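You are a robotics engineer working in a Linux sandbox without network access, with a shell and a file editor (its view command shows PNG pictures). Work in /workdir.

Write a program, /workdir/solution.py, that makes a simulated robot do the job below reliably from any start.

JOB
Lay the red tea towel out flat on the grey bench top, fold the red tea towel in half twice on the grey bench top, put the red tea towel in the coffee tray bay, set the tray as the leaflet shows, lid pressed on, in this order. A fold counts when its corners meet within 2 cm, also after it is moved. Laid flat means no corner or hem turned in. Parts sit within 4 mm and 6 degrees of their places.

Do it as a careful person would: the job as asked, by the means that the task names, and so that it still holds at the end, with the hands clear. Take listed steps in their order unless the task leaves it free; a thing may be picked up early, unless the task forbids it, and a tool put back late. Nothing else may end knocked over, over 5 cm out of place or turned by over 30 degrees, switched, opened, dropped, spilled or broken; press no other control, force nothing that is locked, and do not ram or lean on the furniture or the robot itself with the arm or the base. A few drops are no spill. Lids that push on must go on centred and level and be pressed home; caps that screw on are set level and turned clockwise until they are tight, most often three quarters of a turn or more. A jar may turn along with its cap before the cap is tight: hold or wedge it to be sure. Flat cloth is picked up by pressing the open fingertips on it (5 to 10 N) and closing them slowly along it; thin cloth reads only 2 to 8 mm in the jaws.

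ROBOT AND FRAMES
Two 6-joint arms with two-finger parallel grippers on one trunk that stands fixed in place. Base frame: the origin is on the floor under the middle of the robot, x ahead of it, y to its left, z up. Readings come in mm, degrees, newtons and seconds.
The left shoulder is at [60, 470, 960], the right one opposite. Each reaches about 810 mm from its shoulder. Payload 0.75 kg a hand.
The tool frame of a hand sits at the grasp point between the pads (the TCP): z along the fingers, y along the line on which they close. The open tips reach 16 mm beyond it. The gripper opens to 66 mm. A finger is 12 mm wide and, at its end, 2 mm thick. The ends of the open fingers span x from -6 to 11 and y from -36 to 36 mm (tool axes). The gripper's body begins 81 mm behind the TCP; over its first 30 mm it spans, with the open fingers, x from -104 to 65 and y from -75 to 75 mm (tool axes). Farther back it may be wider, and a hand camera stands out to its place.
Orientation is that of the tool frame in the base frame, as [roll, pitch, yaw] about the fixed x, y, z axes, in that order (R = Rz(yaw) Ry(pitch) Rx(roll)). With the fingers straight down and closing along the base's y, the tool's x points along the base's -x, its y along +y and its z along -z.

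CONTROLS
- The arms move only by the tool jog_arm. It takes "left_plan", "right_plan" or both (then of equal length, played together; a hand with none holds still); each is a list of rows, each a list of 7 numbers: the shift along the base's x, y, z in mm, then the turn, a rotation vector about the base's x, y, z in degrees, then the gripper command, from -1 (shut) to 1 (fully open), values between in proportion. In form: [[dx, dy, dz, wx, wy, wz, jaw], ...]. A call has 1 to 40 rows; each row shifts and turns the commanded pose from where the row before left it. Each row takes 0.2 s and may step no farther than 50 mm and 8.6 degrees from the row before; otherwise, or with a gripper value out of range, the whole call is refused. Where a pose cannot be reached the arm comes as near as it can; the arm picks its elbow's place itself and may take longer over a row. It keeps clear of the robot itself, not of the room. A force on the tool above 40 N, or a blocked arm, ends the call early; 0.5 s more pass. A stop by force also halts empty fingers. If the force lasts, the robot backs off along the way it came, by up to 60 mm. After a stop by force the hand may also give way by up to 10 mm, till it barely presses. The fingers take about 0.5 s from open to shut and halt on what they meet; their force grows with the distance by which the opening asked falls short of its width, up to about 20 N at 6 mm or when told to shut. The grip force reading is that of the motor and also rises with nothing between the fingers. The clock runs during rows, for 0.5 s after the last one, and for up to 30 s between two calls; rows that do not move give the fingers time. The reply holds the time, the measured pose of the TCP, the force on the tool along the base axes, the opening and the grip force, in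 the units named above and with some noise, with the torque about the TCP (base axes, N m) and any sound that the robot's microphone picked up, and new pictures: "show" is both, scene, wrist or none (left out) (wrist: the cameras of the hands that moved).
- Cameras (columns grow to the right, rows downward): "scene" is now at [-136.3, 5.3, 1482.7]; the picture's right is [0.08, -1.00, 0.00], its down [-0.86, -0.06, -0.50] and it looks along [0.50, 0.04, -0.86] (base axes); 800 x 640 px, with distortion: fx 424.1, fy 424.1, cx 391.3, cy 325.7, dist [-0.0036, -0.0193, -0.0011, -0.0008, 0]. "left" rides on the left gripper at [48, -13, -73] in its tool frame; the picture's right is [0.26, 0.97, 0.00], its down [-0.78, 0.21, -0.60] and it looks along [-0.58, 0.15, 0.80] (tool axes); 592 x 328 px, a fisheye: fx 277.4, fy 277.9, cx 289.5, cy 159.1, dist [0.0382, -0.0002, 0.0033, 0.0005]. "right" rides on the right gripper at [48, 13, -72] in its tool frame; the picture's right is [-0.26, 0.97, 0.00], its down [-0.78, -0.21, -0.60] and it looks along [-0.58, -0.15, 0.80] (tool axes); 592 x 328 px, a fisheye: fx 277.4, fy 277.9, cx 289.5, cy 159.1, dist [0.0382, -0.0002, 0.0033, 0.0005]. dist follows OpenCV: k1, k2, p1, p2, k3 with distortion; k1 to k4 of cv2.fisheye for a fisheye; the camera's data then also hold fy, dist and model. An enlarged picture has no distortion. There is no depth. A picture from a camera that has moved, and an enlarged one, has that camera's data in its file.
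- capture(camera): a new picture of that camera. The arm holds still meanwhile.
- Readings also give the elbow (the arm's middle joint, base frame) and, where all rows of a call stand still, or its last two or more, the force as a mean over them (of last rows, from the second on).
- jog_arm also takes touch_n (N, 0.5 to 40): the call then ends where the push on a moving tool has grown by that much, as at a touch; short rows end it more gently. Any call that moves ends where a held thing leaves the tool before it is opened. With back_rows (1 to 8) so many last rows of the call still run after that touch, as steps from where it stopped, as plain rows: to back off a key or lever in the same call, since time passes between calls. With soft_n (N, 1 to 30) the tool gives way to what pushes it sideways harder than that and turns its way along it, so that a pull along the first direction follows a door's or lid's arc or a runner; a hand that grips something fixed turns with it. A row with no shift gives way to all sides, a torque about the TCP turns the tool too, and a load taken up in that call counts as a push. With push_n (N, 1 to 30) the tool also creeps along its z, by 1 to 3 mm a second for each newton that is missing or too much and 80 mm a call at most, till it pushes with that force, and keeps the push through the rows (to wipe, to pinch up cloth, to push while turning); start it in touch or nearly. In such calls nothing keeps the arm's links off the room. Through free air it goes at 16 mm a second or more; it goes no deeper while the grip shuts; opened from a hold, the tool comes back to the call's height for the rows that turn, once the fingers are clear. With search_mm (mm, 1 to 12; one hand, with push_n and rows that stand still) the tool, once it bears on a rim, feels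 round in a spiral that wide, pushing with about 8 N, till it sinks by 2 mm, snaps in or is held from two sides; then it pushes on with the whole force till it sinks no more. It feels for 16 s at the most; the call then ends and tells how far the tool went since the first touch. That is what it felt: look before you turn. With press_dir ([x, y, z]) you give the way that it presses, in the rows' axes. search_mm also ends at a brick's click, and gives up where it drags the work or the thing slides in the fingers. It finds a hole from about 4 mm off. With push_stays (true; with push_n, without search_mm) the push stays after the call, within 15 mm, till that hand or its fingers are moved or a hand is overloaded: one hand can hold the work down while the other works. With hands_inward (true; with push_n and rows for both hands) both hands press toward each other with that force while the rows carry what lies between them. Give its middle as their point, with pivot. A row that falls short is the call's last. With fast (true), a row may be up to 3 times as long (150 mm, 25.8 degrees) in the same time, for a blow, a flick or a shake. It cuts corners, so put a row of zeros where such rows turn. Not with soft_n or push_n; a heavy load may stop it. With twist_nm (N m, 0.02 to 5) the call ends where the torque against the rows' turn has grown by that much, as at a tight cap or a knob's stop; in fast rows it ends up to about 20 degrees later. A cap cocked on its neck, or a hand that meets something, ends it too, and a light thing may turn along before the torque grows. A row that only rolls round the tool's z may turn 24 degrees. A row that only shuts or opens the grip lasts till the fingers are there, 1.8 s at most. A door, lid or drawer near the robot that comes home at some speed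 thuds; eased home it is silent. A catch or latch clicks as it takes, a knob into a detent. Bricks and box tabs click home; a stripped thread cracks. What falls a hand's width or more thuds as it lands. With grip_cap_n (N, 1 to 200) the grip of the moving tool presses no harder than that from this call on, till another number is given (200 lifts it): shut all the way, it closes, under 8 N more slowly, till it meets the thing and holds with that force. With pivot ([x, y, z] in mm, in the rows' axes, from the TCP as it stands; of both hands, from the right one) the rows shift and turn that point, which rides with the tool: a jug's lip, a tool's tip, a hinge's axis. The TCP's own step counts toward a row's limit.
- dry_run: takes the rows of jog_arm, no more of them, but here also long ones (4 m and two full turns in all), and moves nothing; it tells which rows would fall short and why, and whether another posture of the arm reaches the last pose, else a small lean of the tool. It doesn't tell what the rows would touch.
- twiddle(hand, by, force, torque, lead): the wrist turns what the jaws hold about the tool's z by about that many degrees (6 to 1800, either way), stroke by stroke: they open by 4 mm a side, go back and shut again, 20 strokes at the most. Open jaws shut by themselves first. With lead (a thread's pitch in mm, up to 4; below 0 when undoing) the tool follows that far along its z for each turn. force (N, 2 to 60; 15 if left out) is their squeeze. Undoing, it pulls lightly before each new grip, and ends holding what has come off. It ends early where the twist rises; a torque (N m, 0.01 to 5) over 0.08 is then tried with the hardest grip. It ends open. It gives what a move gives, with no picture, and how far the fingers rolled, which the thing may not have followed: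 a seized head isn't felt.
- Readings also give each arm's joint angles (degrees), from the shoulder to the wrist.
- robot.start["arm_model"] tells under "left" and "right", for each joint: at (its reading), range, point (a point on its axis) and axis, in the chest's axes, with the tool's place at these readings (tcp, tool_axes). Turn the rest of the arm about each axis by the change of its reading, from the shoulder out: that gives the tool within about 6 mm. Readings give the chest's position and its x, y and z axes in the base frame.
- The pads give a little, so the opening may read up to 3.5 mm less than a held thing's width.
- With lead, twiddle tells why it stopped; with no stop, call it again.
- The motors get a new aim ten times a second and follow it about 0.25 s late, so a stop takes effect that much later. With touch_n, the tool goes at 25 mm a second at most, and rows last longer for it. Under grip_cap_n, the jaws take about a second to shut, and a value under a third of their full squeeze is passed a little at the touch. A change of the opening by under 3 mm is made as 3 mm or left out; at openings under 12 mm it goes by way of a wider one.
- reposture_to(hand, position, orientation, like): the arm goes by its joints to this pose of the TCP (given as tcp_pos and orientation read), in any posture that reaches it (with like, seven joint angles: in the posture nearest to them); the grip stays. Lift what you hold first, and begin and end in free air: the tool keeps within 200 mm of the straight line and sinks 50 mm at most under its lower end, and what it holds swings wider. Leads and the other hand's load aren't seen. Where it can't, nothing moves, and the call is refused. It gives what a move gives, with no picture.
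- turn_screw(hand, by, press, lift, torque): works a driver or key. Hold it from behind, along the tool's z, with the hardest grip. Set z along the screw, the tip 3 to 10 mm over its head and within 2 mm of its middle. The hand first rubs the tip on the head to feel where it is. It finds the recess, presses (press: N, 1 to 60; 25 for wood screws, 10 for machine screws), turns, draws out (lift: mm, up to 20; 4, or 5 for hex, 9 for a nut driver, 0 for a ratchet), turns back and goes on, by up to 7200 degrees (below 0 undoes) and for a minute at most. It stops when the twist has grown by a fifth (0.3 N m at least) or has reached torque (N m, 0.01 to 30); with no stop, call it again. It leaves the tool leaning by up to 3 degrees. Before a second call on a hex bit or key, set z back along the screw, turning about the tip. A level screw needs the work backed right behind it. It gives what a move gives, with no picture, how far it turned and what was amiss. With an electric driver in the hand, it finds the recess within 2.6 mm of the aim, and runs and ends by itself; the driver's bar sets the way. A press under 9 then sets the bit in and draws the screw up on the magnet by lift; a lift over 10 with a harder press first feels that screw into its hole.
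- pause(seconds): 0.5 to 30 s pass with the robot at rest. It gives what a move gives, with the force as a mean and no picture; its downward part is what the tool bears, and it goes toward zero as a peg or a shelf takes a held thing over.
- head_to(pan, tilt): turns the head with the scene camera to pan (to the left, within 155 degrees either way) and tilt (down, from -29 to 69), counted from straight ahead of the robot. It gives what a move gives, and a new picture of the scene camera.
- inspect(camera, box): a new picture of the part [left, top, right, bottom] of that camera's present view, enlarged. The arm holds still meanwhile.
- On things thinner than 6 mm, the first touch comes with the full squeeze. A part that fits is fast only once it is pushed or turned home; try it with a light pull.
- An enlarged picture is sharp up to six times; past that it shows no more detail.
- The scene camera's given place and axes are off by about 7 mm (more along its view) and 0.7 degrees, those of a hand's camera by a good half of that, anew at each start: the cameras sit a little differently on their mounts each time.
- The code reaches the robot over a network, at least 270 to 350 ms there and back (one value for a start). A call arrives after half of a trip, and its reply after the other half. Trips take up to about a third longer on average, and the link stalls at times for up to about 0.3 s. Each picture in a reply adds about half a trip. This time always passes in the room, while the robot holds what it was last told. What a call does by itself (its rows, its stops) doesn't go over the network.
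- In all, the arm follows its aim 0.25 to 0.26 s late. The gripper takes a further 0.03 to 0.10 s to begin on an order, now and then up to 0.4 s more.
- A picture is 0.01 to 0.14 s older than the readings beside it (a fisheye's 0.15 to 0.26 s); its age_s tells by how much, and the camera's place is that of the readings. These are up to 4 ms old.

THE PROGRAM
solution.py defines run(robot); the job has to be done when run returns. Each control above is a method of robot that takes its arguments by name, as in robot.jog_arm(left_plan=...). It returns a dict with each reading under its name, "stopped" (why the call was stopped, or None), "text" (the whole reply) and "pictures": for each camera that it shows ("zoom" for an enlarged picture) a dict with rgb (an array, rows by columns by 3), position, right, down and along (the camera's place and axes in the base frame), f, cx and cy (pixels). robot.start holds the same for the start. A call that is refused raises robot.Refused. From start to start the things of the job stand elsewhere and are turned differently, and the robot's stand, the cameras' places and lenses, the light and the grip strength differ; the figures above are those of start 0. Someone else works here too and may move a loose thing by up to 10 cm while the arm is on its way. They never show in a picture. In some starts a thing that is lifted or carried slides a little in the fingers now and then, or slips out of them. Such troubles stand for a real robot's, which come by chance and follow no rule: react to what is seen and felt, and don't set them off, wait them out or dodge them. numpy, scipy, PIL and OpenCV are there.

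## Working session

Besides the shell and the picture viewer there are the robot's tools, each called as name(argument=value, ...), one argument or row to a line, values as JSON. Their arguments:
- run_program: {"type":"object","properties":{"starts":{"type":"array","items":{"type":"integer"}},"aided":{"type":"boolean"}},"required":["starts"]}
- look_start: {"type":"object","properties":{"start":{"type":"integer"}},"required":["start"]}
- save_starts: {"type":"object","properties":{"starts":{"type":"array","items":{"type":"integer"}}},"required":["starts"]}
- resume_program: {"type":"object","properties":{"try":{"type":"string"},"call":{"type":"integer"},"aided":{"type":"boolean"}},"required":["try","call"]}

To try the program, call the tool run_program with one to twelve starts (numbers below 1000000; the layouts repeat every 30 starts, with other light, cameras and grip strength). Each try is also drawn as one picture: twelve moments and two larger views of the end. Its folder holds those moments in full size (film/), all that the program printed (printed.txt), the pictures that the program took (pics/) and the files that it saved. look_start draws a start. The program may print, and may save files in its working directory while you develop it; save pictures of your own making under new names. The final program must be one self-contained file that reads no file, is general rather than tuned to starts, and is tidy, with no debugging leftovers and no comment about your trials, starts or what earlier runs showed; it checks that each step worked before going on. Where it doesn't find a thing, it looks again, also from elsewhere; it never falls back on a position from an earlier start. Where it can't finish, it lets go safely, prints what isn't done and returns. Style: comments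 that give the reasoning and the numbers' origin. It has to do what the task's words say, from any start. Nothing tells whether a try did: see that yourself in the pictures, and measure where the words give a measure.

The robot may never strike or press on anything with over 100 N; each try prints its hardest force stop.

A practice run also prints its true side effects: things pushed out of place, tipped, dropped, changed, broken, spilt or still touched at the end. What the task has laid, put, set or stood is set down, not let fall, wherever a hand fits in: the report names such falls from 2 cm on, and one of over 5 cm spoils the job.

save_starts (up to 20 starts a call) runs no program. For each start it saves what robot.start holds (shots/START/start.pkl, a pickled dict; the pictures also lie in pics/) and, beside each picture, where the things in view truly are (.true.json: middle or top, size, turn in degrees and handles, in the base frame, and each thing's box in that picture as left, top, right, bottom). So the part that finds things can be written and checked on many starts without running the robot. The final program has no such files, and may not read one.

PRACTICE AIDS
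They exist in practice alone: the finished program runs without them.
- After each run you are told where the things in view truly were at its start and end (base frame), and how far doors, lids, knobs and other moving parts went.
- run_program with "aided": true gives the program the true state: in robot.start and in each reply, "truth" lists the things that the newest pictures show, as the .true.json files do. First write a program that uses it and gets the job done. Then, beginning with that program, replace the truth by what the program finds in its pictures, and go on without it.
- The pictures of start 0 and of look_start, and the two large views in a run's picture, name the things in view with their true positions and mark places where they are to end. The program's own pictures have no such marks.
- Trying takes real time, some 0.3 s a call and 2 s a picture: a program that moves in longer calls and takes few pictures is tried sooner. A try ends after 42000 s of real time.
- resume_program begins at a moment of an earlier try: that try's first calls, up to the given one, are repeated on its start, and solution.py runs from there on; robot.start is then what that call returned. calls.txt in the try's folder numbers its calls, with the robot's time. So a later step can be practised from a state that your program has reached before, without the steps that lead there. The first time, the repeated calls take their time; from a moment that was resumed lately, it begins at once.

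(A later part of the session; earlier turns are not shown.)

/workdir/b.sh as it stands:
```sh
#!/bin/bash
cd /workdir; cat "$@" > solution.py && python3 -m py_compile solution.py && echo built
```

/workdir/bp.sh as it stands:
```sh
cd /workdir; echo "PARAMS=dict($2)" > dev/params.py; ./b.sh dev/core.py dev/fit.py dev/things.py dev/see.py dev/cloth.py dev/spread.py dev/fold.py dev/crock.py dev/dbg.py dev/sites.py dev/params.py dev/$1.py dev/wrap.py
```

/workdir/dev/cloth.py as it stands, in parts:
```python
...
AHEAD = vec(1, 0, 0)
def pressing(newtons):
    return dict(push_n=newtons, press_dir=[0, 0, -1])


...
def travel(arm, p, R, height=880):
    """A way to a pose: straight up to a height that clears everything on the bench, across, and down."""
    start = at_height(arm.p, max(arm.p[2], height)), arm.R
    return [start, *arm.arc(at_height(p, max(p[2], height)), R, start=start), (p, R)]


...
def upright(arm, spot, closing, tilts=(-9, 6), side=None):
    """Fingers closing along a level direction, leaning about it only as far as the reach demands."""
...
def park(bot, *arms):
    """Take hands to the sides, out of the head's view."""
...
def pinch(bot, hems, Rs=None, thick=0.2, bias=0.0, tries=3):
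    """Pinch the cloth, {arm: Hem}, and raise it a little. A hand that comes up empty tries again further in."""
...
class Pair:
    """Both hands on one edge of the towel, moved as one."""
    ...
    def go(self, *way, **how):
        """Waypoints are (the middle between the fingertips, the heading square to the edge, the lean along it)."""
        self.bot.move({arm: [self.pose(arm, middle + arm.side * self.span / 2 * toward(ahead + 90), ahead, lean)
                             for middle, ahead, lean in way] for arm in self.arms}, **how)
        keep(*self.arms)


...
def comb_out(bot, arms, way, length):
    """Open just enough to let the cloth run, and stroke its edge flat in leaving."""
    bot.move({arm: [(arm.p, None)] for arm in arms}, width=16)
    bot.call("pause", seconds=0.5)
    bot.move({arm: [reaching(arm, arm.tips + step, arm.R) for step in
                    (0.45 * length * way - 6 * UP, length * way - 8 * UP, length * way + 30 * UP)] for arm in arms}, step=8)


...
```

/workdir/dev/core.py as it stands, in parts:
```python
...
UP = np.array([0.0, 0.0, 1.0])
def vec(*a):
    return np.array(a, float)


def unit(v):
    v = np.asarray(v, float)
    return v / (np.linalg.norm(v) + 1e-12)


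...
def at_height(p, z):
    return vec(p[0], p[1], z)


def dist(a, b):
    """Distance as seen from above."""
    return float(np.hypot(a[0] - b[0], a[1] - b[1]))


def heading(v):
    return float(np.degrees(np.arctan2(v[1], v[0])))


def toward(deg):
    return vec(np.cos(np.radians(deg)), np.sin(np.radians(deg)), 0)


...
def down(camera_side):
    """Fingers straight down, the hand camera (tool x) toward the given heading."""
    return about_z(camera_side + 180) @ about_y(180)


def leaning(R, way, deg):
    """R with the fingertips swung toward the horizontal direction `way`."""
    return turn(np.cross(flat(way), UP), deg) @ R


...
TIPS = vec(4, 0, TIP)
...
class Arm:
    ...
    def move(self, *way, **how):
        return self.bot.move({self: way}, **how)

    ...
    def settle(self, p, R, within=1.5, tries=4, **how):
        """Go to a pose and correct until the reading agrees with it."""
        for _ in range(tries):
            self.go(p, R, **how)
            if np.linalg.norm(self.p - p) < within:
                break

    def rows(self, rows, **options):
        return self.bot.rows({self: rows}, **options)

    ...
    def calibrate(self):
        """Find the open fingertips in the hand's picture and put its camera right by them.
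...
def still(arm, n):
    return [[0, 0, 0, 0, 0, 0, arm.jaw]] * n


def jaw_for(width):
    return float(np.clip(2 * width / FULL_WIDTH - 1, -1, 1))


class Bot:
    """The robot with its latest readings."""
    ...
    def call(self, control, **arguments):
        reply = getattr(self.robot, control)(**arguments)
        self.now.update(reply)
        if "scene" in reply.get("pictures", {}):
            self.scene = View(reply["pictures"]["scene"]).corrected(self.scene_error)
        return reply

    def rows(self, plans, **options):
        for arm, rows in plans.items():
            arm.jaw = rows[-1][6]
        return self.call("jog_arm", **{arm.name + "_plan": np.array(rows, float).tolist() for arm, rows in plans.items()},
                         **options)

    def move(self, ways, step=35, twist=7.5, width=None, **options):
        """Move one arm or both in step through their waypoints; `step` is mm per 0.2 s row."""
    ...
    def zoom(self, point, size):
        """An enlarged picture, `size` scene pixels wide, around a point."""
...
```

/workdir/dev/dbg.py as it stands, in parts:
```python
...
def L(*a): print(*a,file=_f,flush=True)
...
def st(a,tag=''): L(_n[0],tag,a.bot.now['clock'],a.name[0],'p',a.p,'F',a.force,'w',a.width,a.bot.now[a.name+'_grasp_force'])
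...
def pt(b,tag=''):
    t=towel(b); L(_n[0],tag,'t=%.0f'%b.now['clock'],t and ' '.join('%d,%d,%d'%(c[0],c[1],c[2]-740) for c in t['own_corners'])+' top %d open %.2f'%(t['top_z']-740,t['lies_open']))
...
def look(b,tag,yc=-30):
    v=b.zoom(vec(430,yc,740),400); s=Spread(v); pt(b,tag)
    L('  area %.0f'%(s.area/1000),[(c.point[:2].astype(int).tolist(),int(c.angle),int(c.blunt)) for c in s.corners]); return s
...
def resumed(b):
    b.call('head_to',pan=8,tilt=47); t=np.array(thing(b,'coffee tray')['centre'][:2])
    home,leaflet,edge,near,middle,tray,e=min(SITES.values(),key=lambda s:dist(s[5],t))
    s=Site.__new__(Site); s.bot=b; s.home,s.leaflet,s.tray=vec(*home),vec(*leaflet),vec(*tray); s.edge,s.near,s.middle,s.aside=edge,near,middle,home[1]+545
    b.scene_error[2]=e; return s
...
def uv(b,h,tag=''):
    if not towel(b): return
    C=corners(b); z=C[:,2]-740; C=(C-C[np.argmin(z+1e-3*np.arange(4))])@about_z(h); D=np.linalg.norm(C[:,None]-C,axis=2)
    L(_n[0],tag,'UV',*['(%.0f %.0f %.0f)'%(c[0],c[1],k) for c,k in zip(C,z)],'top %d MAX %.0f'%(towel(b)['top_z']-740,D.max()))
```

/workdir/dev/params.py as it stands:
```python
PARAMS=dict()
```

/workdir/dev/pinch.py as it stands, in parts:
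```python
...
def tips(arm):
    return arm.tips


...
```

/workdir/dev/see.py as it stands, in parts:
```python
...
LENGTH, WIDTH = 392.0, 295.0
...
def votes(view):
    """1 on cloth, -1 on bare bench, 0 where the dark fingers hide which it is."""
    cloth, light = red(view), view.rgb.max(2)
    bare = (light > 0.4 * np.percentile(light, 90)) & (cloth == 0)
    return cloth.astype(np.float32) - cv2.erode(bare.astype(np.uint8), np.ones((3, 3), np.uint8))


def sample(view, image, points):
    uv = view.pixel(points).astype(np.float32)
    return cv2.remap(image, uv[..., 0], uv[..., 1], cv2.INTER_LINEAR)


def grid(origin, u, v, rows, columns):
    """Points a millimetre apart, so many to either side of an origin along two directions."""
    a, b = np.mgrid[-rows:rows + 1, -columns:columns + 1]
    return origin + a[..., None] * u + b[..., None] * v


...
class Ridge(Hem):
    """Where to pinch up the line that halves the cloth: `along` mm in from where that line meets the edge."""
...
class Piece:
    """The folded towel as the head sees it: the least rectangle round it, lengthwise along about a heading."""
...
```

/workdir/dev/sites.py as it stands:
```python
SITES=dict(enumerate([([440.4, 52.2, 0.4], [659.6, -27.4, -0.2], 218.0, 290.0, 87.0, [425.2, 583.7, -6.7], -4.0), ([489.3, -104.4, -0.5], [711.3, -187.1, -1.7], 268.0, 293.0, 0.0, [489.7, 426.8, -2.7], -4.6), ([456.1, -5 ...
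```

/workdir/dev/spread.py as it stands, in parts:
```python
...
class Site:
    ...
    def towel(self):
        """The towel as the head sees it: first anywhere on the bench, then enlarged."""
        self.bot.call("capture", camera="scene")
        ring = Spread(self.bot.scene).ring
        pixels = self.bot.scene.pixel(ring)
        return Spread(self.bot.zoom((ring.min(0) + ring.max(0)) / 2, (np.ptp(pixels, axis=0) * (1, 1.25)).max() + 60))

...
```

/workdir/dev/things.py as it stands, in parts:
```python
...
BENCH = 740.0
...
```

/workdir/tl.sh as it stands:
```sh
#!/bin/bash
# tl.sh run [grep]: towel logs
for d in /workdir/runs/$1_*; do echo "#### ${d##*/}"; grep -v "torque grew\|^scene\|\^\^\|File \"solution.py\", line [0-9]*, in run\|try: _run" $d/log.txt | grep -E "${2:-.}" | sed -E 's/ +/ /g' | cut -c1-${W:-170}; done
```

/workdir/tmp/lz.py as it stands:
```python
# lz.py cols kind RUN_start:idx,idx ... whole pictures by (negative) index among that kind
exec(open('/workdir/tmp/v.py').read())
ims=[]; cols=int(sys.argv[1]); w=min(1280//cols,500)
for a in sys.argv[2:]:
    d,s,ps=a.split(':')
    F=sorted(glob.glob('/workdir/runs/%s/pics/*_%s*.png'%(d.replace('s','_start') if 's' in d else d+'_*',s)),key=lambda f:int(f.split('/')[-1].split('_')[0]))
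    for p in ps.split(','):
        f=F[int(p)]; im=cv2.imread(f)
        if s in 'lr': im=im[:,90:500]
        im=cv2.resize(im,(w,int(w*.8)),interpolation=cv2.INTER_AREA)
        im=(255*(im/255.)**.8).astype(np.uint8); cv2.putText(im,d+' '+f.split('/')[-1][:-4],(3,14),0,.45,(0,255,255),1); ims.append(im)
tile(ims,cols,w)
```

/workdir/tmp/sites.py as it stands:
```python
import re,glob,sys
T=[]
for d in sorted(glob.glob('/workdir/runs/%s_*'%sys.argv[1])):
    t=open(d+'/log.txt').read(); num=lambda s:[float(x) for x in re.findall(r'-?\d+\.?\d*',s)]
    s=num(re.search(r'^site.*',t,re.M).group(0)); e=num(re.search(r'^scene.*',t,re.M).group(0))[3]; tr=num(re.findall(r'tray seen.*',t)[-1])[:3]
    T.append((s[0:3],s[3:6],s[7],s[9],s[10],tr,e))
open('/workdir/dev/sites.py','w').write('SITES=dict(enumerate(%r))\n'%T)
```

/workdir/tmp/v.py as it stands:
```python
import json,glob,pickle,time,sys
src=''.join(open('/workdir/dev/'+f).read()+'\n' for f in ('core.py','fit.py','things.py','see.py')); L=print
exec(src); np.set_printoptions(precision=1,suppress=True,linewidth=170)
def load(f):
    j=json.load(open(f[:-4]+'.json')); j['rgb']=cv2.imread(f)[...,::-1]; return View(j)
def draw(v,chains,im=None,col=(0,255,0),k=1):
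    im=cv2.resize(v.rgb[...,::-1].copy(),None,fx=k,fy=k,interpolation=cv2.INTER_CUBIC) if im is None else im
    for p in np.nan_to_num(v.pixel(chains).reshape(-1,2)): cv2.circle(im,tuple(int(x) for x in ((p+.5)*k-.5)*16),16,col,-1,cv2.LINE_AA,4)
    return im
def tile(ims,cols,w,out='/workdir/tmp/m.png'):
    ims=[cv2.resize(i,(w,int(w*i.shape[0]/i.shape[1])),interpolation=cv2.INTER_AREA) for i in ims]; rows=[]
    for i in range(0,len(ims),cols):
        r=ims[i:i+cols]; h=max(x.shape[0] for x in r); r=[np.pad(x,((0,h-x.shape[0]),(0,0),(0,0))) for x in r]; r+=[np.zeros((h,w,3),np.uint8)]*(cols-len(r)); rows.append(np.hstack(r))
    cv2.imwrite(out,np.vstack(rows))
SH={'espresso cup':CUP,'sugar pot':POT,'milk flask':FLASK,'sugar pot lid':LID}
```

View /workdir/tmp/m.png

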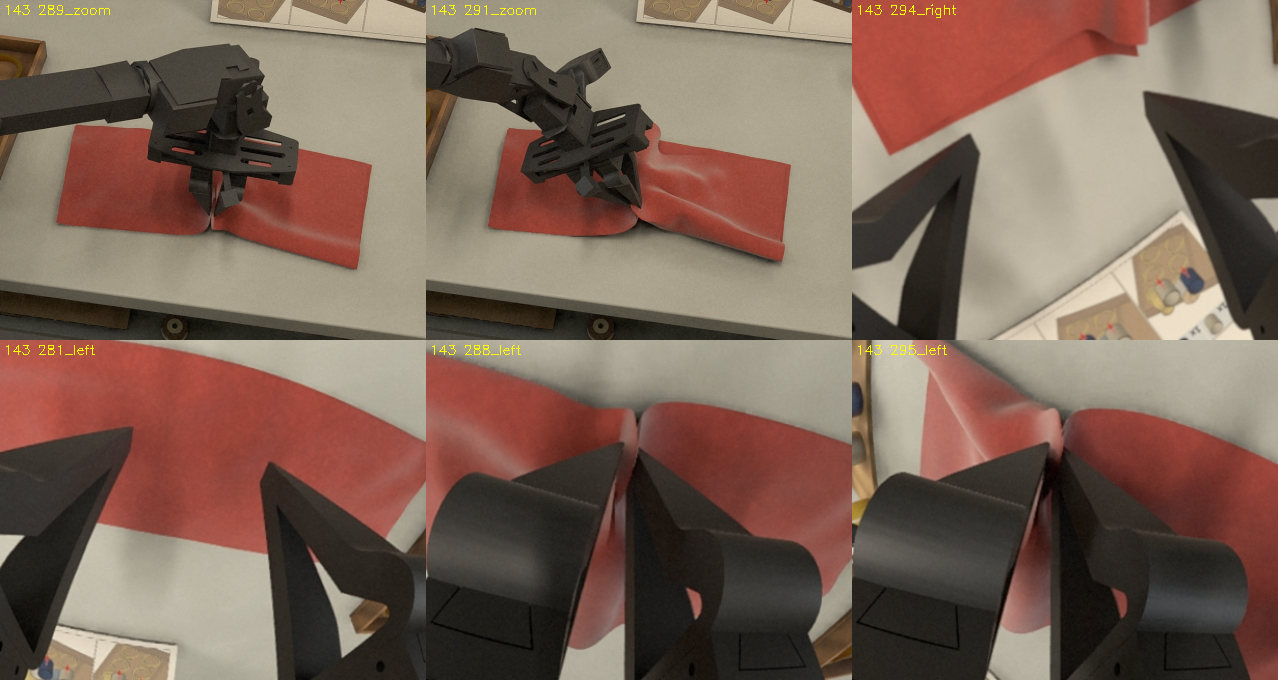

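resume_program(
  try="runs/136_start1",
  call=159,
  aided=true,
)

```text
start 1: the program ran to its end; ended at 398 s after 44 calls; force stops 0; side effects: none; picture: runs/144_start1/film.png
truly, at the start (base frame, mm): red tea towel middle [506.0, 326.0, 760.0], its own corners [[509.0, 397.0, 745.0], [605.0, 336.0, 757.0], [520.0, 271.0, 787.0], [401.0, 370.0, 741.0]], 27% lying open; grey bench top top [675.0, 10.0, 740.0], turned -90.0 degrees; coffee tray bay top [495.0, -17.0, 745.0], turned -90.0 degrees; espresso cup middle [366.0, -399.0, 777.0], turned -55.0 degrees; espresso cup middle [449.0, -348.0, 777.0], turned -90.0 degrees; espresso cup middle [624.0, -481.0, 774.0], turned -118.0 degrees; espresso cup middle [449.0, -432.0, 777.0], turned -90.0 degrees; sugar pot middle [522.0, -352.0, 779.0], turned 76.0 degrees; milk flask middle [631.0, -339.0, 786.0], turned -46.0 degrees; sugar pot lid middle [533.0, -432.0, 762.0], turned -90.0 degrees; coffee tray middle [495.0, -100.0, 755.0], turned -90.0 degrees; crockery board middle [485.0, -390.0, 744.0], turned -90.0 degrees
truly, at the end (base frame, mm): red tea towel middle [392.0, -1.0, 743.0], its own corners [[465.0, 197.0, 742.0], [459.0, -201.0, 743.0], [445.0, -203.0, 741.0], [464.0, 192.0, 741.0]], 52% lying open; grey bench top top [675.0, 10.0, 740.0], turned -90.0 degrees; coffee tray bay top [494.0, 517.0, 745.0], turned -92.0 degrees; espresso cup middle [366.0, -399.0, 777.0], turned -55.0 degrees; espresso cup middle [449.0, -348.0, 777.0], turned -90.0 degrees; espresso cup middle [624.0, -481.0, 774.0], turned -118.0 degrees; espresso cup middle [449.0, -432.0, 777.0], turned -90.0 degrees; sugar pot middle [522.0, -352.0, 779.0], turned 76.0 degrees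; milk flask middle [631.0, -339.0, 786.0], turned -46.0 degrees; sugar pot lid middle [533.0, -432.0, 762.0], turned -90.0 degrees; coffee tray middle [491.0, 433.0, 755.0], turned -92.0 degrees
truly, parts that move: brown carton back bottom flap turns from 90 (shut) to 0 (open) degrees: 0 at the start, 0 to 0 on the way, 0 at the end; brown carton left bottom flap turns from 90 (shut) to 0 (open) degrees: 0 at the start, 0 to 0 on the way, 0 at the end; brown carton front bottom flap turns from 90 (shut) to 0 (open) degrees: 0 at the start, 0 to 0 on the way, 0 at the end; brown carton right bottom flap turns from 90 (shut) to 0 (open) degrees: -0 at the start, -0 to -0 on the way, -0 at the end
```

```bash
cd /workdir && ./tl.sh 144; python3 tmp/lz.py 2 144:z:-4,-3,-2,-1
```

```text
#### 144_start1
 piece [424.2 -3.1] 0 299 x 394 fill 0.974
 ends -138 159
 ends -133 162
 ends -153 145
 l shift [10. -1.] [-5. -2.] level 1.9 z 742
 ends -149 145
 r shift [14. 4.] [-2. 0.] level 2.5 z 742
 HOLD l d24 w 2.6 f 16
 HOLD r d24 w 2.6 f 17
30 HELD
31 t=369 551,200,1 562,-198,1 318,-205,1 303,192,2 top 45 open 0.87
33 hang t=375 540,198,46 544,-195,46 500,-199,46 503,196,41 top 189 open 0.15
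37 ramp t=382 497,200,1 500,-198,1 478,-199,1 490,193,1 top 111 open 0.34
38 low t=386 465,198,2 464,-201,2 445,-203,1 464,192,1 top 38 open 0.50
 piece [389.7 -4.5] 88 399 x 143 fill 0.977
44 FOLD1 t=397 465,197,2 459,-201,3 445,-203,1 464,192,1 top 18 open 0.52 GAP 5.0 14.0
```

View /workdir/tmp/m.png

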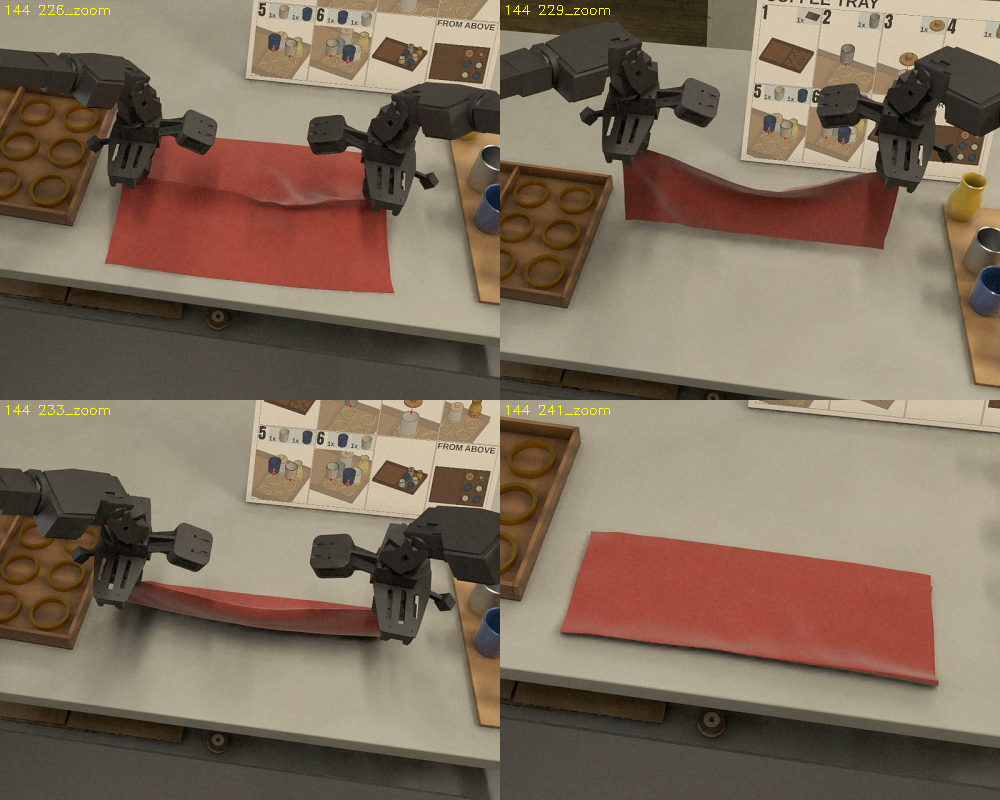

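```bash
cd /workdir
cat > dev/e17.py <<'E'
def run(robot):
    P.update(PARAMS)
    bot=Bot(robot); site=resumed(bot); arms=l,r=bot.left,bot.right
    strip=Piece(site.towel(),90); u,v,h=strip.u,strip.v,strip.ahead
    ridge=Ridge(strip.middle+strip.width/2*v,-v,u,LENGTH,P.get('al',20))
    pinch(bot,{l:ridge},{l:upright(l,ridge.spot,u,side=h+90)},thick=0,tries=1)
    R=leaning(l.R,-u,42); tips=at_height(l.tips,BENCH+45)
    l.go(tips-R@TIPS,R,step=10,twist=5); pt(bot); st(l)
    Q=leaning(down(h+90),u,P.get('rl',15)); spot=at_height(tips-ridge.shift-(strip.width-60)*v,BENCH)
    def over(z): return spot+z*UP-Q@TIPS,Q
    r.move(*travel(r,*over(60),860),width=66); r.calibrate(); view=r.look(); st(r)
    band=grid(spot,-v,u,50,70); edge=np.argmax(sample(view,votes(view),band)[:,np.r_[0:30,111:141]].sum(1).cumsum())-50; L('edge',edge)
    spot=spot-(edge-24)*v
    r.go(*over(22),step=10); r.look(); r.rows(still(r,8),**pressing(3)); st(r)
    r.rows([[0,0,0,0,0,0,jaw_for(w)] for w in np.append(np.linspace(66,12,9)[1:],[0,0,0])],**pressing(3)); st(r); r.look()
    r.go(at_height(r.tips,l.tips[2])-r.R@TIPS,step=8); st(r); r.look(); bot.zoom(at_height(strip.middle,760),200); pt(bot); L(_n[0],'HELD')
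    span=dist(l.tips,r.tips); mid=(l.tips+r.tips)/2; hang=LENGTH/2-23; L('span',span,heading(l.tips-r.tips))
    lat={l:leaning(down(90),-AHEAD,42),r:leaning(down(90),AHEAD,15)}
    both={a:leaning(lat[a],-a.side*toward(90),15) for a in arms}
    apart={a:leaning(down(90),-a.side*toward(90),28) for a in arms}
    pair=Pair(bot,span+P.get('sp',3),lat); top=BENCH+hang+45
    pair.go((at_height(mid,top),h,0),step=14); bot.zoom(at_height(mid,860),260); pt(bot,'hang')
    x0=310+hang; y=P.get('y',0)
    def at(x,z,lean=10): return vec(x0-x,y,BENCH+z),0,lean
    pair.Rs=both; pair.go((at_height(mid,top),60,0),step=14,twist=5)
    pair.Rs=apart; pair.go((at_height(mid,top)/2+at(-63,hang+45)[0]/2,30,0),at(-63,hang+45),step=14,twist=5); bot.zoom(vec(x0+60,y,860),260); pt(bot,'turned'); L(_n[0])
    pair.go(at(-63,hang+14),step=8); bot.call('pause',seconds=1)
    pair.go(at(40,hang-32),step=12);  bot.zoom(vec(x0-20,y,820),240); pt(bot,'ramp')
    pair.go(at(hang-22,30,20),at(hang-4,20,25),step=12); pt(bot,'low')
    comb_out(bot,arms,-AHEAD,36); park(bot,*arms)
    Piece(site.towel(),0); uv(bot,0,'FOLD2')
E
./bp.sh e17 ""
```

```text
built
```

resume_program(
  try="runs/136_start1",
  call=231,
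  aided=true,
)

```text
start 1: the program ran to its end; ended at 510 s after 47 calls; force stops 0; side effects: none; picture: runs/145_start1/film.png
truly, at the start (base frame, mm): red tea towel middle [506.0, 326.0, 760.0], its own corners [[509.0, 397.0, 745.0], [605.0, 336.0, 757.0], [520.0, 271.0, 787.0], [401.0, 370.0, 741.0]], 27% lying open; grey bench top top [675.0, 10.0, 740.0], turned -90.0 degrees; coffee tray bay top [495.0, -17.0, 745.0], turned -90.0 degrees; espresso cup middle [366.0, -399.0, 777.0], turned -55.0 degrees; espresso cup middle [449.0, -348.0, 777.0], turned -90.0 degrees; espresso cup middle [624.0, -481.0, 774.0], turned -118.0 degrees; espresso cup middle [449.0, -432.0, 777.0], turned -90.0 degrees; sugar pot middle [522.0, -352.0, 779.0], turned 76.0 degrees; milk flask middle [631.0, -339.0, 786.0], turned -46.0 degrees; sugar pot lid middle [533.0, -432.0, 762.0], turned -90.0 degrees; coffee tray middle [495.0, -100.0, 755.0], turned -90.0 degrees; crockery board middle [485.0, -390.0, 744.0], turned -90.0 degrees
truly, at the end (base frame, mm): red tea towel middle [430.0, -19.0, 760.0], its own corners [[514.0, -45.0, 752.0], [497.0, -45.0, 765.0], [471.0, -96.0, 741.0], [517.0, 11.0, 751.0]], 16% lying open; grey bench top top [675.0, 10.0, 740.0], turned -90.0 degrees; coffee tray bay top [494.0, 517.0, 745.0], turned -92.0 degrees; espresso cup middle [366.0, -399.0, 777.0], turned -55.0 degrees; espresso cup middle [449.0, -348.0, 777.0], turned -90.0 degrees; espresso cup middle [624.0, -481.0, 774.0], turned -118.0 degrees; espresso cup middle [449.0, -432.0, 777.0], turned -90.0 degrees; sugar pot middle [522.0, -352.0, 779.0], turned 76.0 degrees; milk flask middle [631.0, -339.0, 786.0], turned -46.0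 degrees; sugar pot lid middle [533.0, -432.0, 762.0], turned -90.0 degrees; coffee tray middle [491.0, 433.0, 755.0], turned -92.0 degrees; crockery board middle [485.0, -390.0, 744.0], turned -90.0 degrees
```

```bash
cd /workdir && ./tl.sh 145; python3 tmp/lz.py 3 145:r:-4,-3,-2,-1 145:z:-5,-4,-3,-2,-1
```

```text
#### 145_start1
 piece [432.6 -2. ] 88 397 x 152 fill 0.968
 ends -204 199
 ends -200 197
 l shift [ 3.9 -3.1] [-0. -1.] level 0.7 z 742
 HOLD l d24 w 3.7 f 31
20 t=457 494,171,1 490,-175,1 486,-172,3 497,170,2 top 54 open 0.43
20 457.1 l p [382.7 10.1 794.1] F [ 3.8 -5. -3.4] w 4.1 18.3
23 464.3 r p [469.6 -4.6 815.4] F [1. 1.7 2.1] w 65.9 0.1
edge 27
26 469.9 r p [479.4 -5.1 765.3] F [-2.3 -0.9 4.8] w 65.9 0.1
27 475.1 r p [480.4 -5.2 758.6] F [-8.2 -6.2 5.8] w 7.4 16.6
29 478.4 r p [477.5 -8.5 790.1] F [ 1.8 2.8 -3.1] w 6.7 18.8
31 t=478 508,137,1 513,-140,1 514,-130,3 511,134,2 top 76 open 0.37
31 HELD
span 94.17547502535062 177.33340784783104
33 hang t=483 520,3,54 520,-17,58 530,-23,81 523,3,59 top 246 open 0.07
36 turned t=490 584,-75,60 568,-84,64 540,-111,93 587,-63,63 top 256 open 0.07
36
40 ramp t=496 503,-81,1 494,-81,2 438,-107,21 518,-53,5 top 183 open 0.11
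 41 left hand out of reach, approached as far as the arm can: row 6 (row 6: joint 6 at its end (1 is at the shoulder); short by 3.0 mm and 1.0 d
41 low t=499 516,-56,4 497,-71,14 438,-98,2 519,-3,16 top 146 open 0.13
 44 left hand out of reach, approached as far as the arm can: row 2 (row 2: joint 6 at its end (1 is at the shoulder); short by 9.0 mm and 3.0 d
 piece [441.5 -28. ] -9 143 x 155 fill 0.778
47 FOLD2 UV (43 51 12) (26 51 25) (0 0 1) (46 107 11) top 62 MAX 117
```

View /workdir/tmp/m.png

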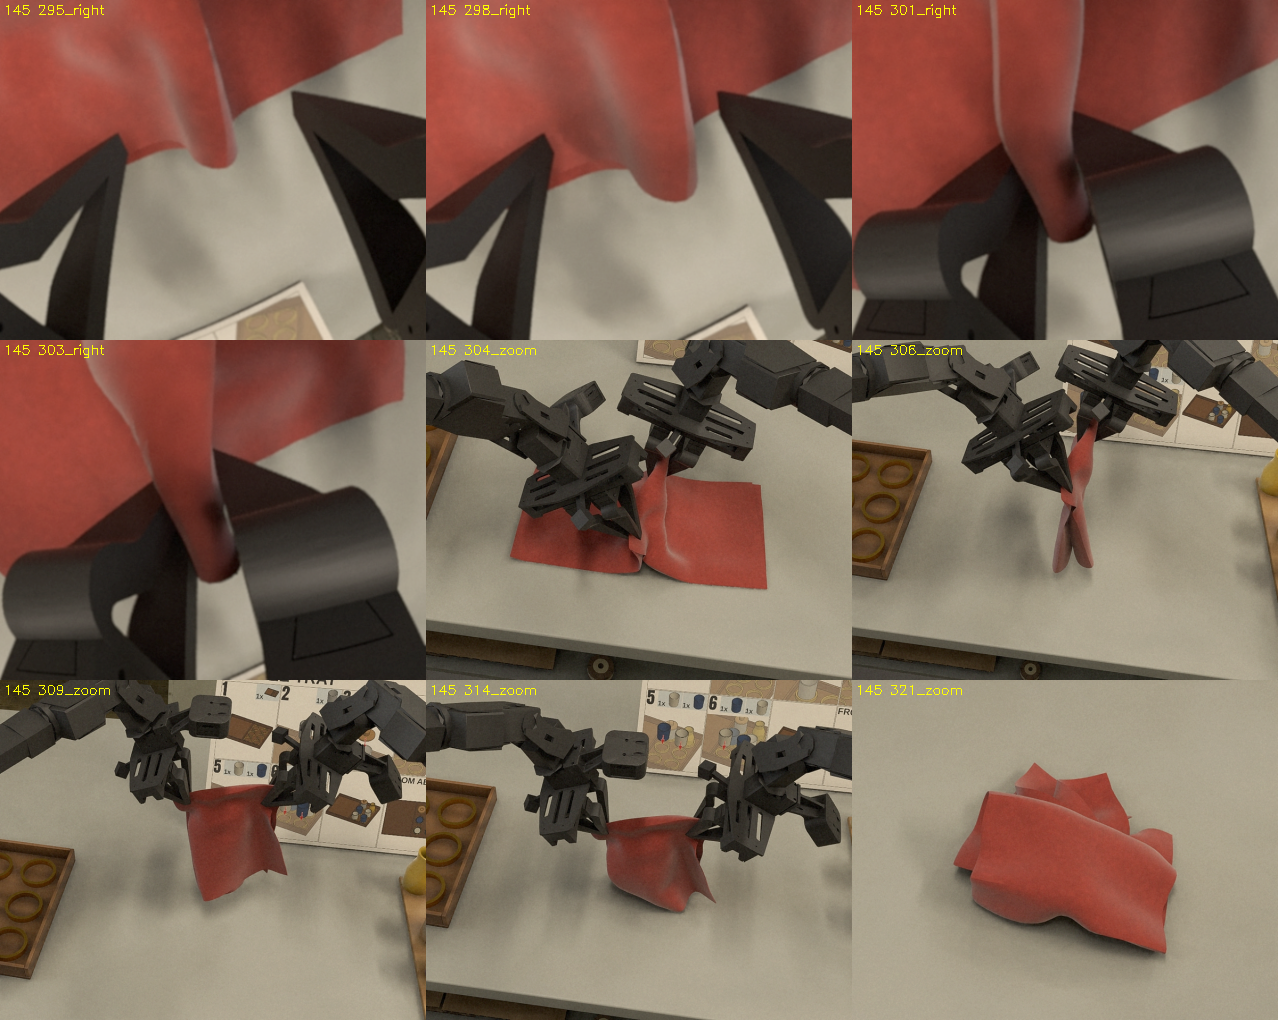

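```bash
cd /workdir
cat > dev/e17.py <<'E'
def run(robot):
    P.update(PARAMS)
    bot=Bot(robot); site=resumed(bot); arms=l,r=bot.left,bot.right
    strip=Piece(site.towel(),90); u,v,h=strip.u,strip.v,strip.ahead
    ridge=Ridge(strip.middle+strip.width/2*v,-v,u,LENGTH,P.get('al',20))
    pinch(bot,{l:ridge},{l:upright(l,ridge.spot,u,side=h+90)},thick=0,tries=1)
    R=leaning(l.R,-u,42); tips=at_height(l.tips,BENCH+P.get('H',26))
    l.settle(tips-R@TIPS,R,step=10,twist=5,tries=2); pt(bot); st(l)
    Q=leaning(down(h+90),u,P.get('rl',15)); spot=at_height(tips-ridge.shift-(strip.width-50)*v,BENCH)
    def over(z): return spot+z*UP-Q@TIPS,Q
    r.move(*travel(r,*over(50),860),width=66); r.calibrate(); view=r.look(); st(r)
    band=grid(spot,-v,u,50,70); edge=np.argmax(sample(view,votes(view),band)[:,np.r_[0:30,111:141]].sum(1).cumsum())-50; L('edge',edge)
    spot=spot-(edge-24)*v; W=P.get('W',52)
    r.go(*over(20),step=10,width=W); r.look(); r.rows(still(r,8),**pressing(3)); st(r)
    r.rows([[0,0,0,0,0,0,jaw_for(w)] for w in np.append(np.linspace(W,12,7)[1:],[0,0,0])],**pressing(3)); st(r); r.look()
    bot.zoom(at_height(strip.middle,760),200); pt(bot); L(_n[0],'HELD')
    d=l.tips-r.tips; d=d+P.get('sp',2)*unit(d); L('d',d); hang=LENGTH/2-23; t0=l.tips; Rs={a:a.R for a in arms}
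    def go(*way,**k):
        bot.move({a:[(p-(d if a is r else 0)-leaning(Rs[a],u,lean)@TIPS,leaning(Rs[a],u,lean)) for p,lean in way] for a in arms},**k)
    go((at_height(t0,BENCH+hang+40),0),step=14); bot.zoom(at_height(t0,860),260); pt(bot,'hang')
    end=vec(P.get('x',330),P.get('y',30),BENCH)
    def at(x,z,lean=0): return end+(x-hang)*u+z*UP,lean
    go(at(-63,hang+40,-5),step=14); go(at(-63,hang+14,-5),step=8); bot.call('pause',seconds=1); pt(bot,'start'); L(_n[0])
    go(at(40,hang-32),step=12);  bot.zoom(at(20,80)[0]+50*AHEAD,240); pt(bot,'ramp')
    go(at(hang-42,50),at(hang-20,38),step=12); bot.zoom(at(90,30)[0]+50*AHEAD,240); pt(bot,'low'); L(_n[0])
    bot.move({a:[(a.p,None)] for a in arms},width=18); bot.call('pause',seconds=0.5)
    bot.move({a:[(a.p+25*u,None),(a.p+55*u,None),(a.p+55*u+40*UP,None)] for a in arms},step=8)
    park(bot,*arms)
    Piece(site.towel(),90); uv(bot,90,'FOLD2')
E
./bp.sh e17 ""
```

```text
built
```

resume_program(
  try="runs/136_start1",
  call=231,
  aided=true,
)

```text
start 1: the program ran to its end; ended at 514 s after 45 calls; force stops 0; side effects: none; picture: runs/146_start1/film.png
truly, at the start (base frame, mm): red tea towel middle [506.0, 326.0, 760.0], its own corners [[509.0, 397.0, 745.0], [605.0, 336.0, 757.0], [520.0, 271.0, 787.0], [401.0, 370.0, 741.0]], 27% lying open; grey bench top top [675.0, 10.0, 740.0], turned -90.0 degrees; coffee tray bay top [495.0, -17.0, 745.0], turned -90.0 degrees; espresso cup middle [366.0, -399.0, 777.0], turned -55.0 degrees; espresso cup middle [449.0, -348.0, 777.0], turned -90.0 degrees; espresso cup middle [624.0, -481.0, 774.0], turned -118.0 degrees; espresso cup middle [449.0, -432.0, 777.0], turned -90.0 degrees; sugar pot middle [522.0,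 -352.0, 779.0], turned 76.0 degrees; milk flask middle [631.0, -339.0, 786.0], turned -46.0 degrees; sugar pot lid middle [533.0, -432.0, 762.0], turned -90.0 degrees; coffee tray middle [495.0, -100.0, 755.0], turned -90.0 degrees; crockery board middle [485.0, -390.0, 744.0], turned -90.0 degrees
truly, at the end (base frame, mm): red tea towel middle [377.0, -57.0, 745.0], its own corners [[431.0, -161.0, 741.0], [441.0, -144.0, 761.0], [452.0, -132.0, 755.0], [411.0, -111.0, 741.0]], 27% lying open; grey bench top top [675.0, 10.0, 740.0], turned -90.0 degrees; coffee tray bay top [494.0, 517.0, 745.0], turned -92.0 degrees; espresso cup middle [366.0, -399.0, 777.0], turned -55.0 degrees; espresso cup middle [449.0, -348.0, 777.0], turned -90.0 degrees; espresso cup middle [624.0, -481.0, 774.0], turned -118.0 degrees; espresso cup middle [449.0, -432.0, 777.0], turned -90.0 degrees; sugar pot middle [522.0, -352.0, 779.0], turned 76.0 degrees; milk flask middle [631.0, -339.0, 786.0], turned -46.0 degrees; sugar pot lid middle [533.0, -432.0, 762.0], turned -90.0 degrees; coffee tray middle [491.0, 433.0, 755.0], turned -92.0 degrees; crockery board middle [485.0, -390.0, 744.0], turned -90.0 degrees
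```

```bash
cd /workdir && ./tl.sh 146; python3 tmp/lz.py 3 146:r:-1 146:z:-5,-4,-3,-2,-1
```

```text
#### 146_start1
 piece [432.6 -2. ] 88 397 x 152 fill 0.968
 ends -205 200
 ends -200 196
 l shift [ 3.9 -3.1] [-0.1 -2. ] level 1.0 z 743
 HOLD l d24 w 2.2 f 16
21 t=459 490,194,1 480,-187,1 475,-183,3 492,190,2 top 41 open 0.47
21 459.0 l p [385.4 1.7 780.6] F [-1.7 3. 1.9] w 2.2 16.3
24 466.2 r p [479.4 -9.5 806.1] F [1.7 1.5 1.9] w 65.9 0.1
edge 15
27 471.9 r p [475.9 -10. 762.7] F [-7. -6.9 8.5] w 51.8 0.1
28 480.1 r p [475.1 -8.7 758.9] F [-3.5 -4.5 6. ] w 5.9 18.0
30 t=480 491,187,1 500,-168,1 504,-156,3 494,181,2 top 42 open 0.44
30 HELD
d [-91.9 -6.8 26.8]
32 hang t=485 469,29,1 470,-20,19 483,-18,38 472,23,5 top 221 open 0.08
35 start t=493 425,-181,1 427,-234,1 439,-229,14 423,-177,2 top 186 open 0.08
35
37 ramp t=496 421,-160,1 430,-194,10 435,-188,8 413,-142,1 top 156 open 0.14
39 low t=500 431,-161,1 442,-144,21 452,-132,16 411,-111,1 top 53 open 0.24
39
 42 right hand out of reach, approached as far as the arm can: row 8 (row 8: joint 2 at its end (1 is at the shoulder); short by 5.0 mm and 0.0 
 piece [372.3 -61.4] 88 210 x 160 fill 0.943
45 FOLD2 UV (0 0 1) (17 -10 21) (29 -21 15) (50 20 1) top 26 MAX 54
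```

View /workdir/tmp/m.png

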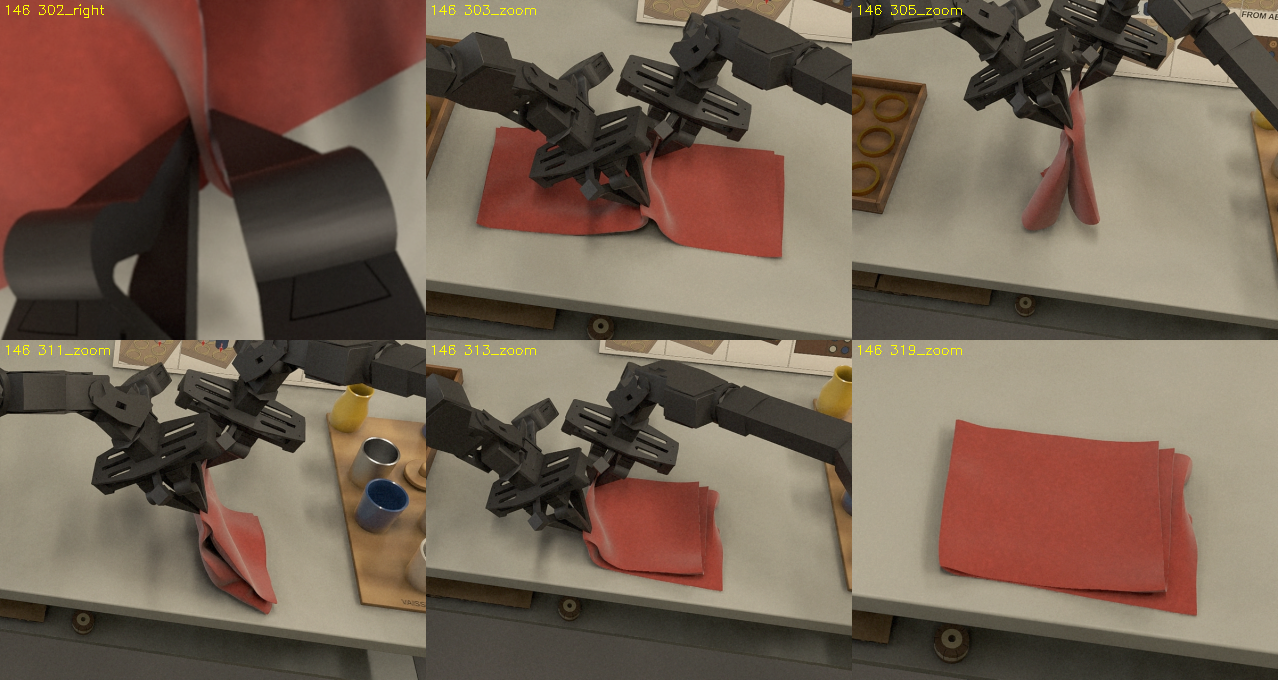

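```bash
cd /workdir && python3 tmp/lz.py 3 146:l:-1 145:l:-1 143:l:-2 146:r:-3,-2 145:r:-3; grep -n "" runs/146_start1/calls.txt | sed -n 244,252p | cut -c1-220
```

```text
244:244 442.7 s jog_arm
245:245 443.9 s jog_arm
246:246 445.2 s jog_arm
247:247 446.4 s jog_arm
248:248 452.8 s jog_arm
249:249 454.6 s jog_arm
250:250 454.9 s capture
251:251 457.7 s jog_arm
252:252 459.0 s jog_arm
```

View /workdir/tmp/m.png

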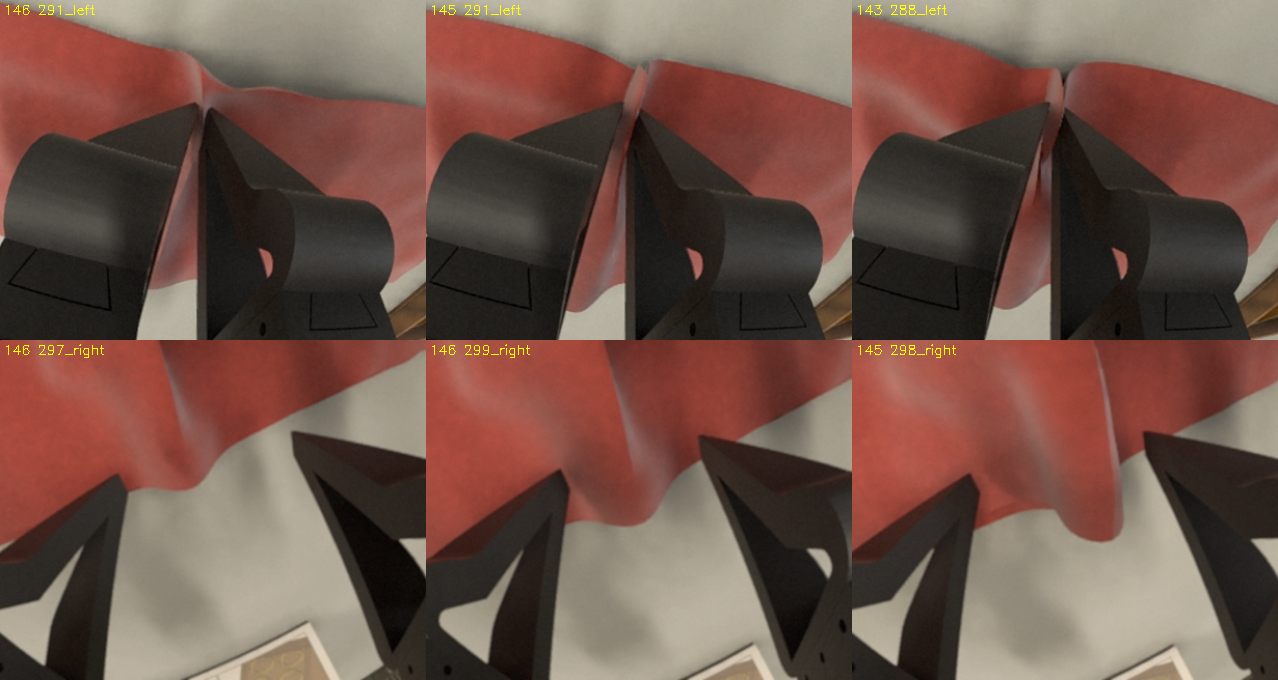

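```bash
cd /workdir
python3 - <<'E'
s=open('/workdir/dev/e17.py').read()
s=s.replace("P.get('al',20)","P.get('al',9)")
s=s.replace("""tips=at_height(l.tips,BENCH+P.get('H',26))
    l.settle(tips-R@TIPS,R,step=10,twist=5,tries=2); pt(bot); st(l)""","""tips=at_height(l.tips,BENCH+P.get('H',30))
    l.go(at_height(tips,BENCH+P.get('H1',75))-l.R@TIPS,step=10); bot.call('capture',camera='scene'); pt(bot,'up')
    l.settle(tips-R@TIPS,R,step=8,twist=5,tries=2); bot.call('capture',camera='scene'); pt(bot); st(l)""")
s=s.replace("(strip.width-50)*v","(strip.width-38)*v").replace("over(50),860","over(60),860")
s=s.replace("""r.go(*over(20),step=10,width=W); r.look(); r.rows(still(r,8),**pressing(3)); st(r)""","""r.settle(*over(P.get('Z',18)),step=10,width=W,tries=2); r.look(); st(r)""")
s=s.replace("[0,0,0])],**pressing(3)); st(r)","[0,0,0])]); st(r)")
s=s.replace("hang+40","hang+55")
open('/workdir/dev/e17.py','w').write(s)
E
./bp.sh e17 ""
```

```text
built
```

resume_program(
  try="runs/136_start1",
  call=231,
  aided=true,
)

```text
start 1: the program ran to its end; ended at 517 s after 47 calls; force stops 0; side effects: none; picture: runs/147_start1/film.png
truly, at the start (base frame, mm): red tea towel middle [506.0, 326.0, 760.0], its own corners [[509.0, 397.0, 745.0], [605.0, 336.0, 757.0], [520.0, 271.0, 787.0], [401.0, 370.0, 741.0]], 27% lying open; grey bench top top [675.0, 10.0, 740.0], turned -90.0 degrees; coffee tray bay top [495.0, -17.0, 745.0], turned -90.0 degrees; espresso cup middle [366.0, -399.0, 777.0], turned -55.0 degrees; espresso cup middle [449.0, -348.0, 777.0], turned -90.0 degrees; espresso cup middle [624.0, -481.0, 774.0], turned -118.0 degrees; espresso cup middle [449.0, -432.0, 777.0], turned -90.0 degrees; sugar pot middle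 [522.0, -352.0, 779.0], turned 76.0 degrees; milk flask middle [631.0, -339.0, 786.0], turned -46.0 degrees; sugar pot lid middle [533.0, -432.0, 762.0], turned -90.0 degrees; coffee tray middle [495.0, -100.0, 755.0], turned -90.0 degrees; crockery board middle [485.0, -390.0, 744.0], turned -90.0 degrees
truly, at the end (base frame, mm): red tea towel middle [388.0, -54.0, 744.0], its own corners [[466.0, -149.0, 742.0], [448.0, -156.0, 745.0], [445.0, -157.0, 746.0], [455.0, -145.0, 741.0]], 27% lying open; grey bench top top [675.0, 10.0, 740.0], turned -90.0 degrees; coffee tray bay top [494.0, 517.0, 745.0], turned -92.0 degrees; espresso cup middle [366.0, -399.0, 777.0], turned -55.0 degrees; espresso cup middle [449.0, -348.0, 777.0], turned -90.0 degrees; espresso cup middle [624.0, -481.0, 774.0], turned -118.0 degrees; espresso cup middle [449.0, -432.0, 777.0], turned -90.0 degrees; sugar pot middle [522.0, -352.0, 779.0], turned 76.0 degrees; milk flask middle [631.0, -339.0, 786.0], turned -46.0 degrees; sugar pot lid middle [533.0, -432.0, 762.0], turned -90.0 degrees; coffee tray middle [491.0, 433.0, 755.0], turned -92.0 degrees; crockery board middle [485.0, -390.0, 744.0], turned -90.0 degrees
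```

```bash
cd /workdir && ./tl.sh 147; python3 tmp/lz.py 3 147:l:-1 147:r:-3,-2,-1 147:z:-5,-4,-3,-2,-1
```

```text
#### 147_start1
 piece [432.6 -2. ] 88 397 x 152 fill 0.968
 ends -205 201
 ends -202 198
 l shift [ 3.9 -3.1] [-0.1 -2. ] level 0.9 z 743
 HOLD l d24 w 3.0 f 18
20 up t=457 484,163,1 461,-166,1 458,-164,3 487,161,2 top 91 open 0.40
23 t=461 480,160,1 460,-171,1 456,-170,3 482,158,2 top 45 open 0.41
23 461.2 l p [370.8 5.4 781.1] F [ 3.1 -1.9 0.4] w 3.0 17.2
26 468.9 r p [477.9 -7.2 815. ] F [-0.5 -0.3 1.4] w 65.9 0.1
edge 11
29 472.9 r p [467. -8.5 769.5] F [-3.3 -4.8 0.9] w 52.2 0.0
30 481.7 r p [466. -7.8 767.1] F [3.8 3.6 1.1] w 5.5 17.1
32 t=482 480,160,1 461,-171,1 458,-170,3 482,159,2 top 44 open 0.41
32 HELD
d [-99.5 -0.9 16.9]
 33 right hand out of reach, approached as far as the arm can: row 16 (row 16: the arm is stretched; short by 7.0 mm and 0.0 degrees)
34 hang t=487 478,-12,37 457,-20,40 452,-18,46 479,1,41 top 244 open 0.07
37 start t=495 458,-193,1 444,-216,1 441,-225,1 453,-192,2 top 192 open 0.07
37
39 ramp t=498 452,-174,2 434,-184,4 427,-189,3 440,-171,1 top 162 open 0.13
41 low t=503 466,-149,2 448,-156,5 444,-158,5 455,-145,1 top 55 open 0.24
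41
 44 right hand out of reach, approached as far as the arm can: row 8 (row 8: joint 2 at its end (1 is at the shoulder); short by 4.0 mm and 0.0 
 piece [383.3 -56.9] 86 201 x 163 fill 0.952
47 FOLD2 UV (-4 -11 2) (-11 7 5) (-12 10 6) (0 0 1) top 18 MAX 23
```

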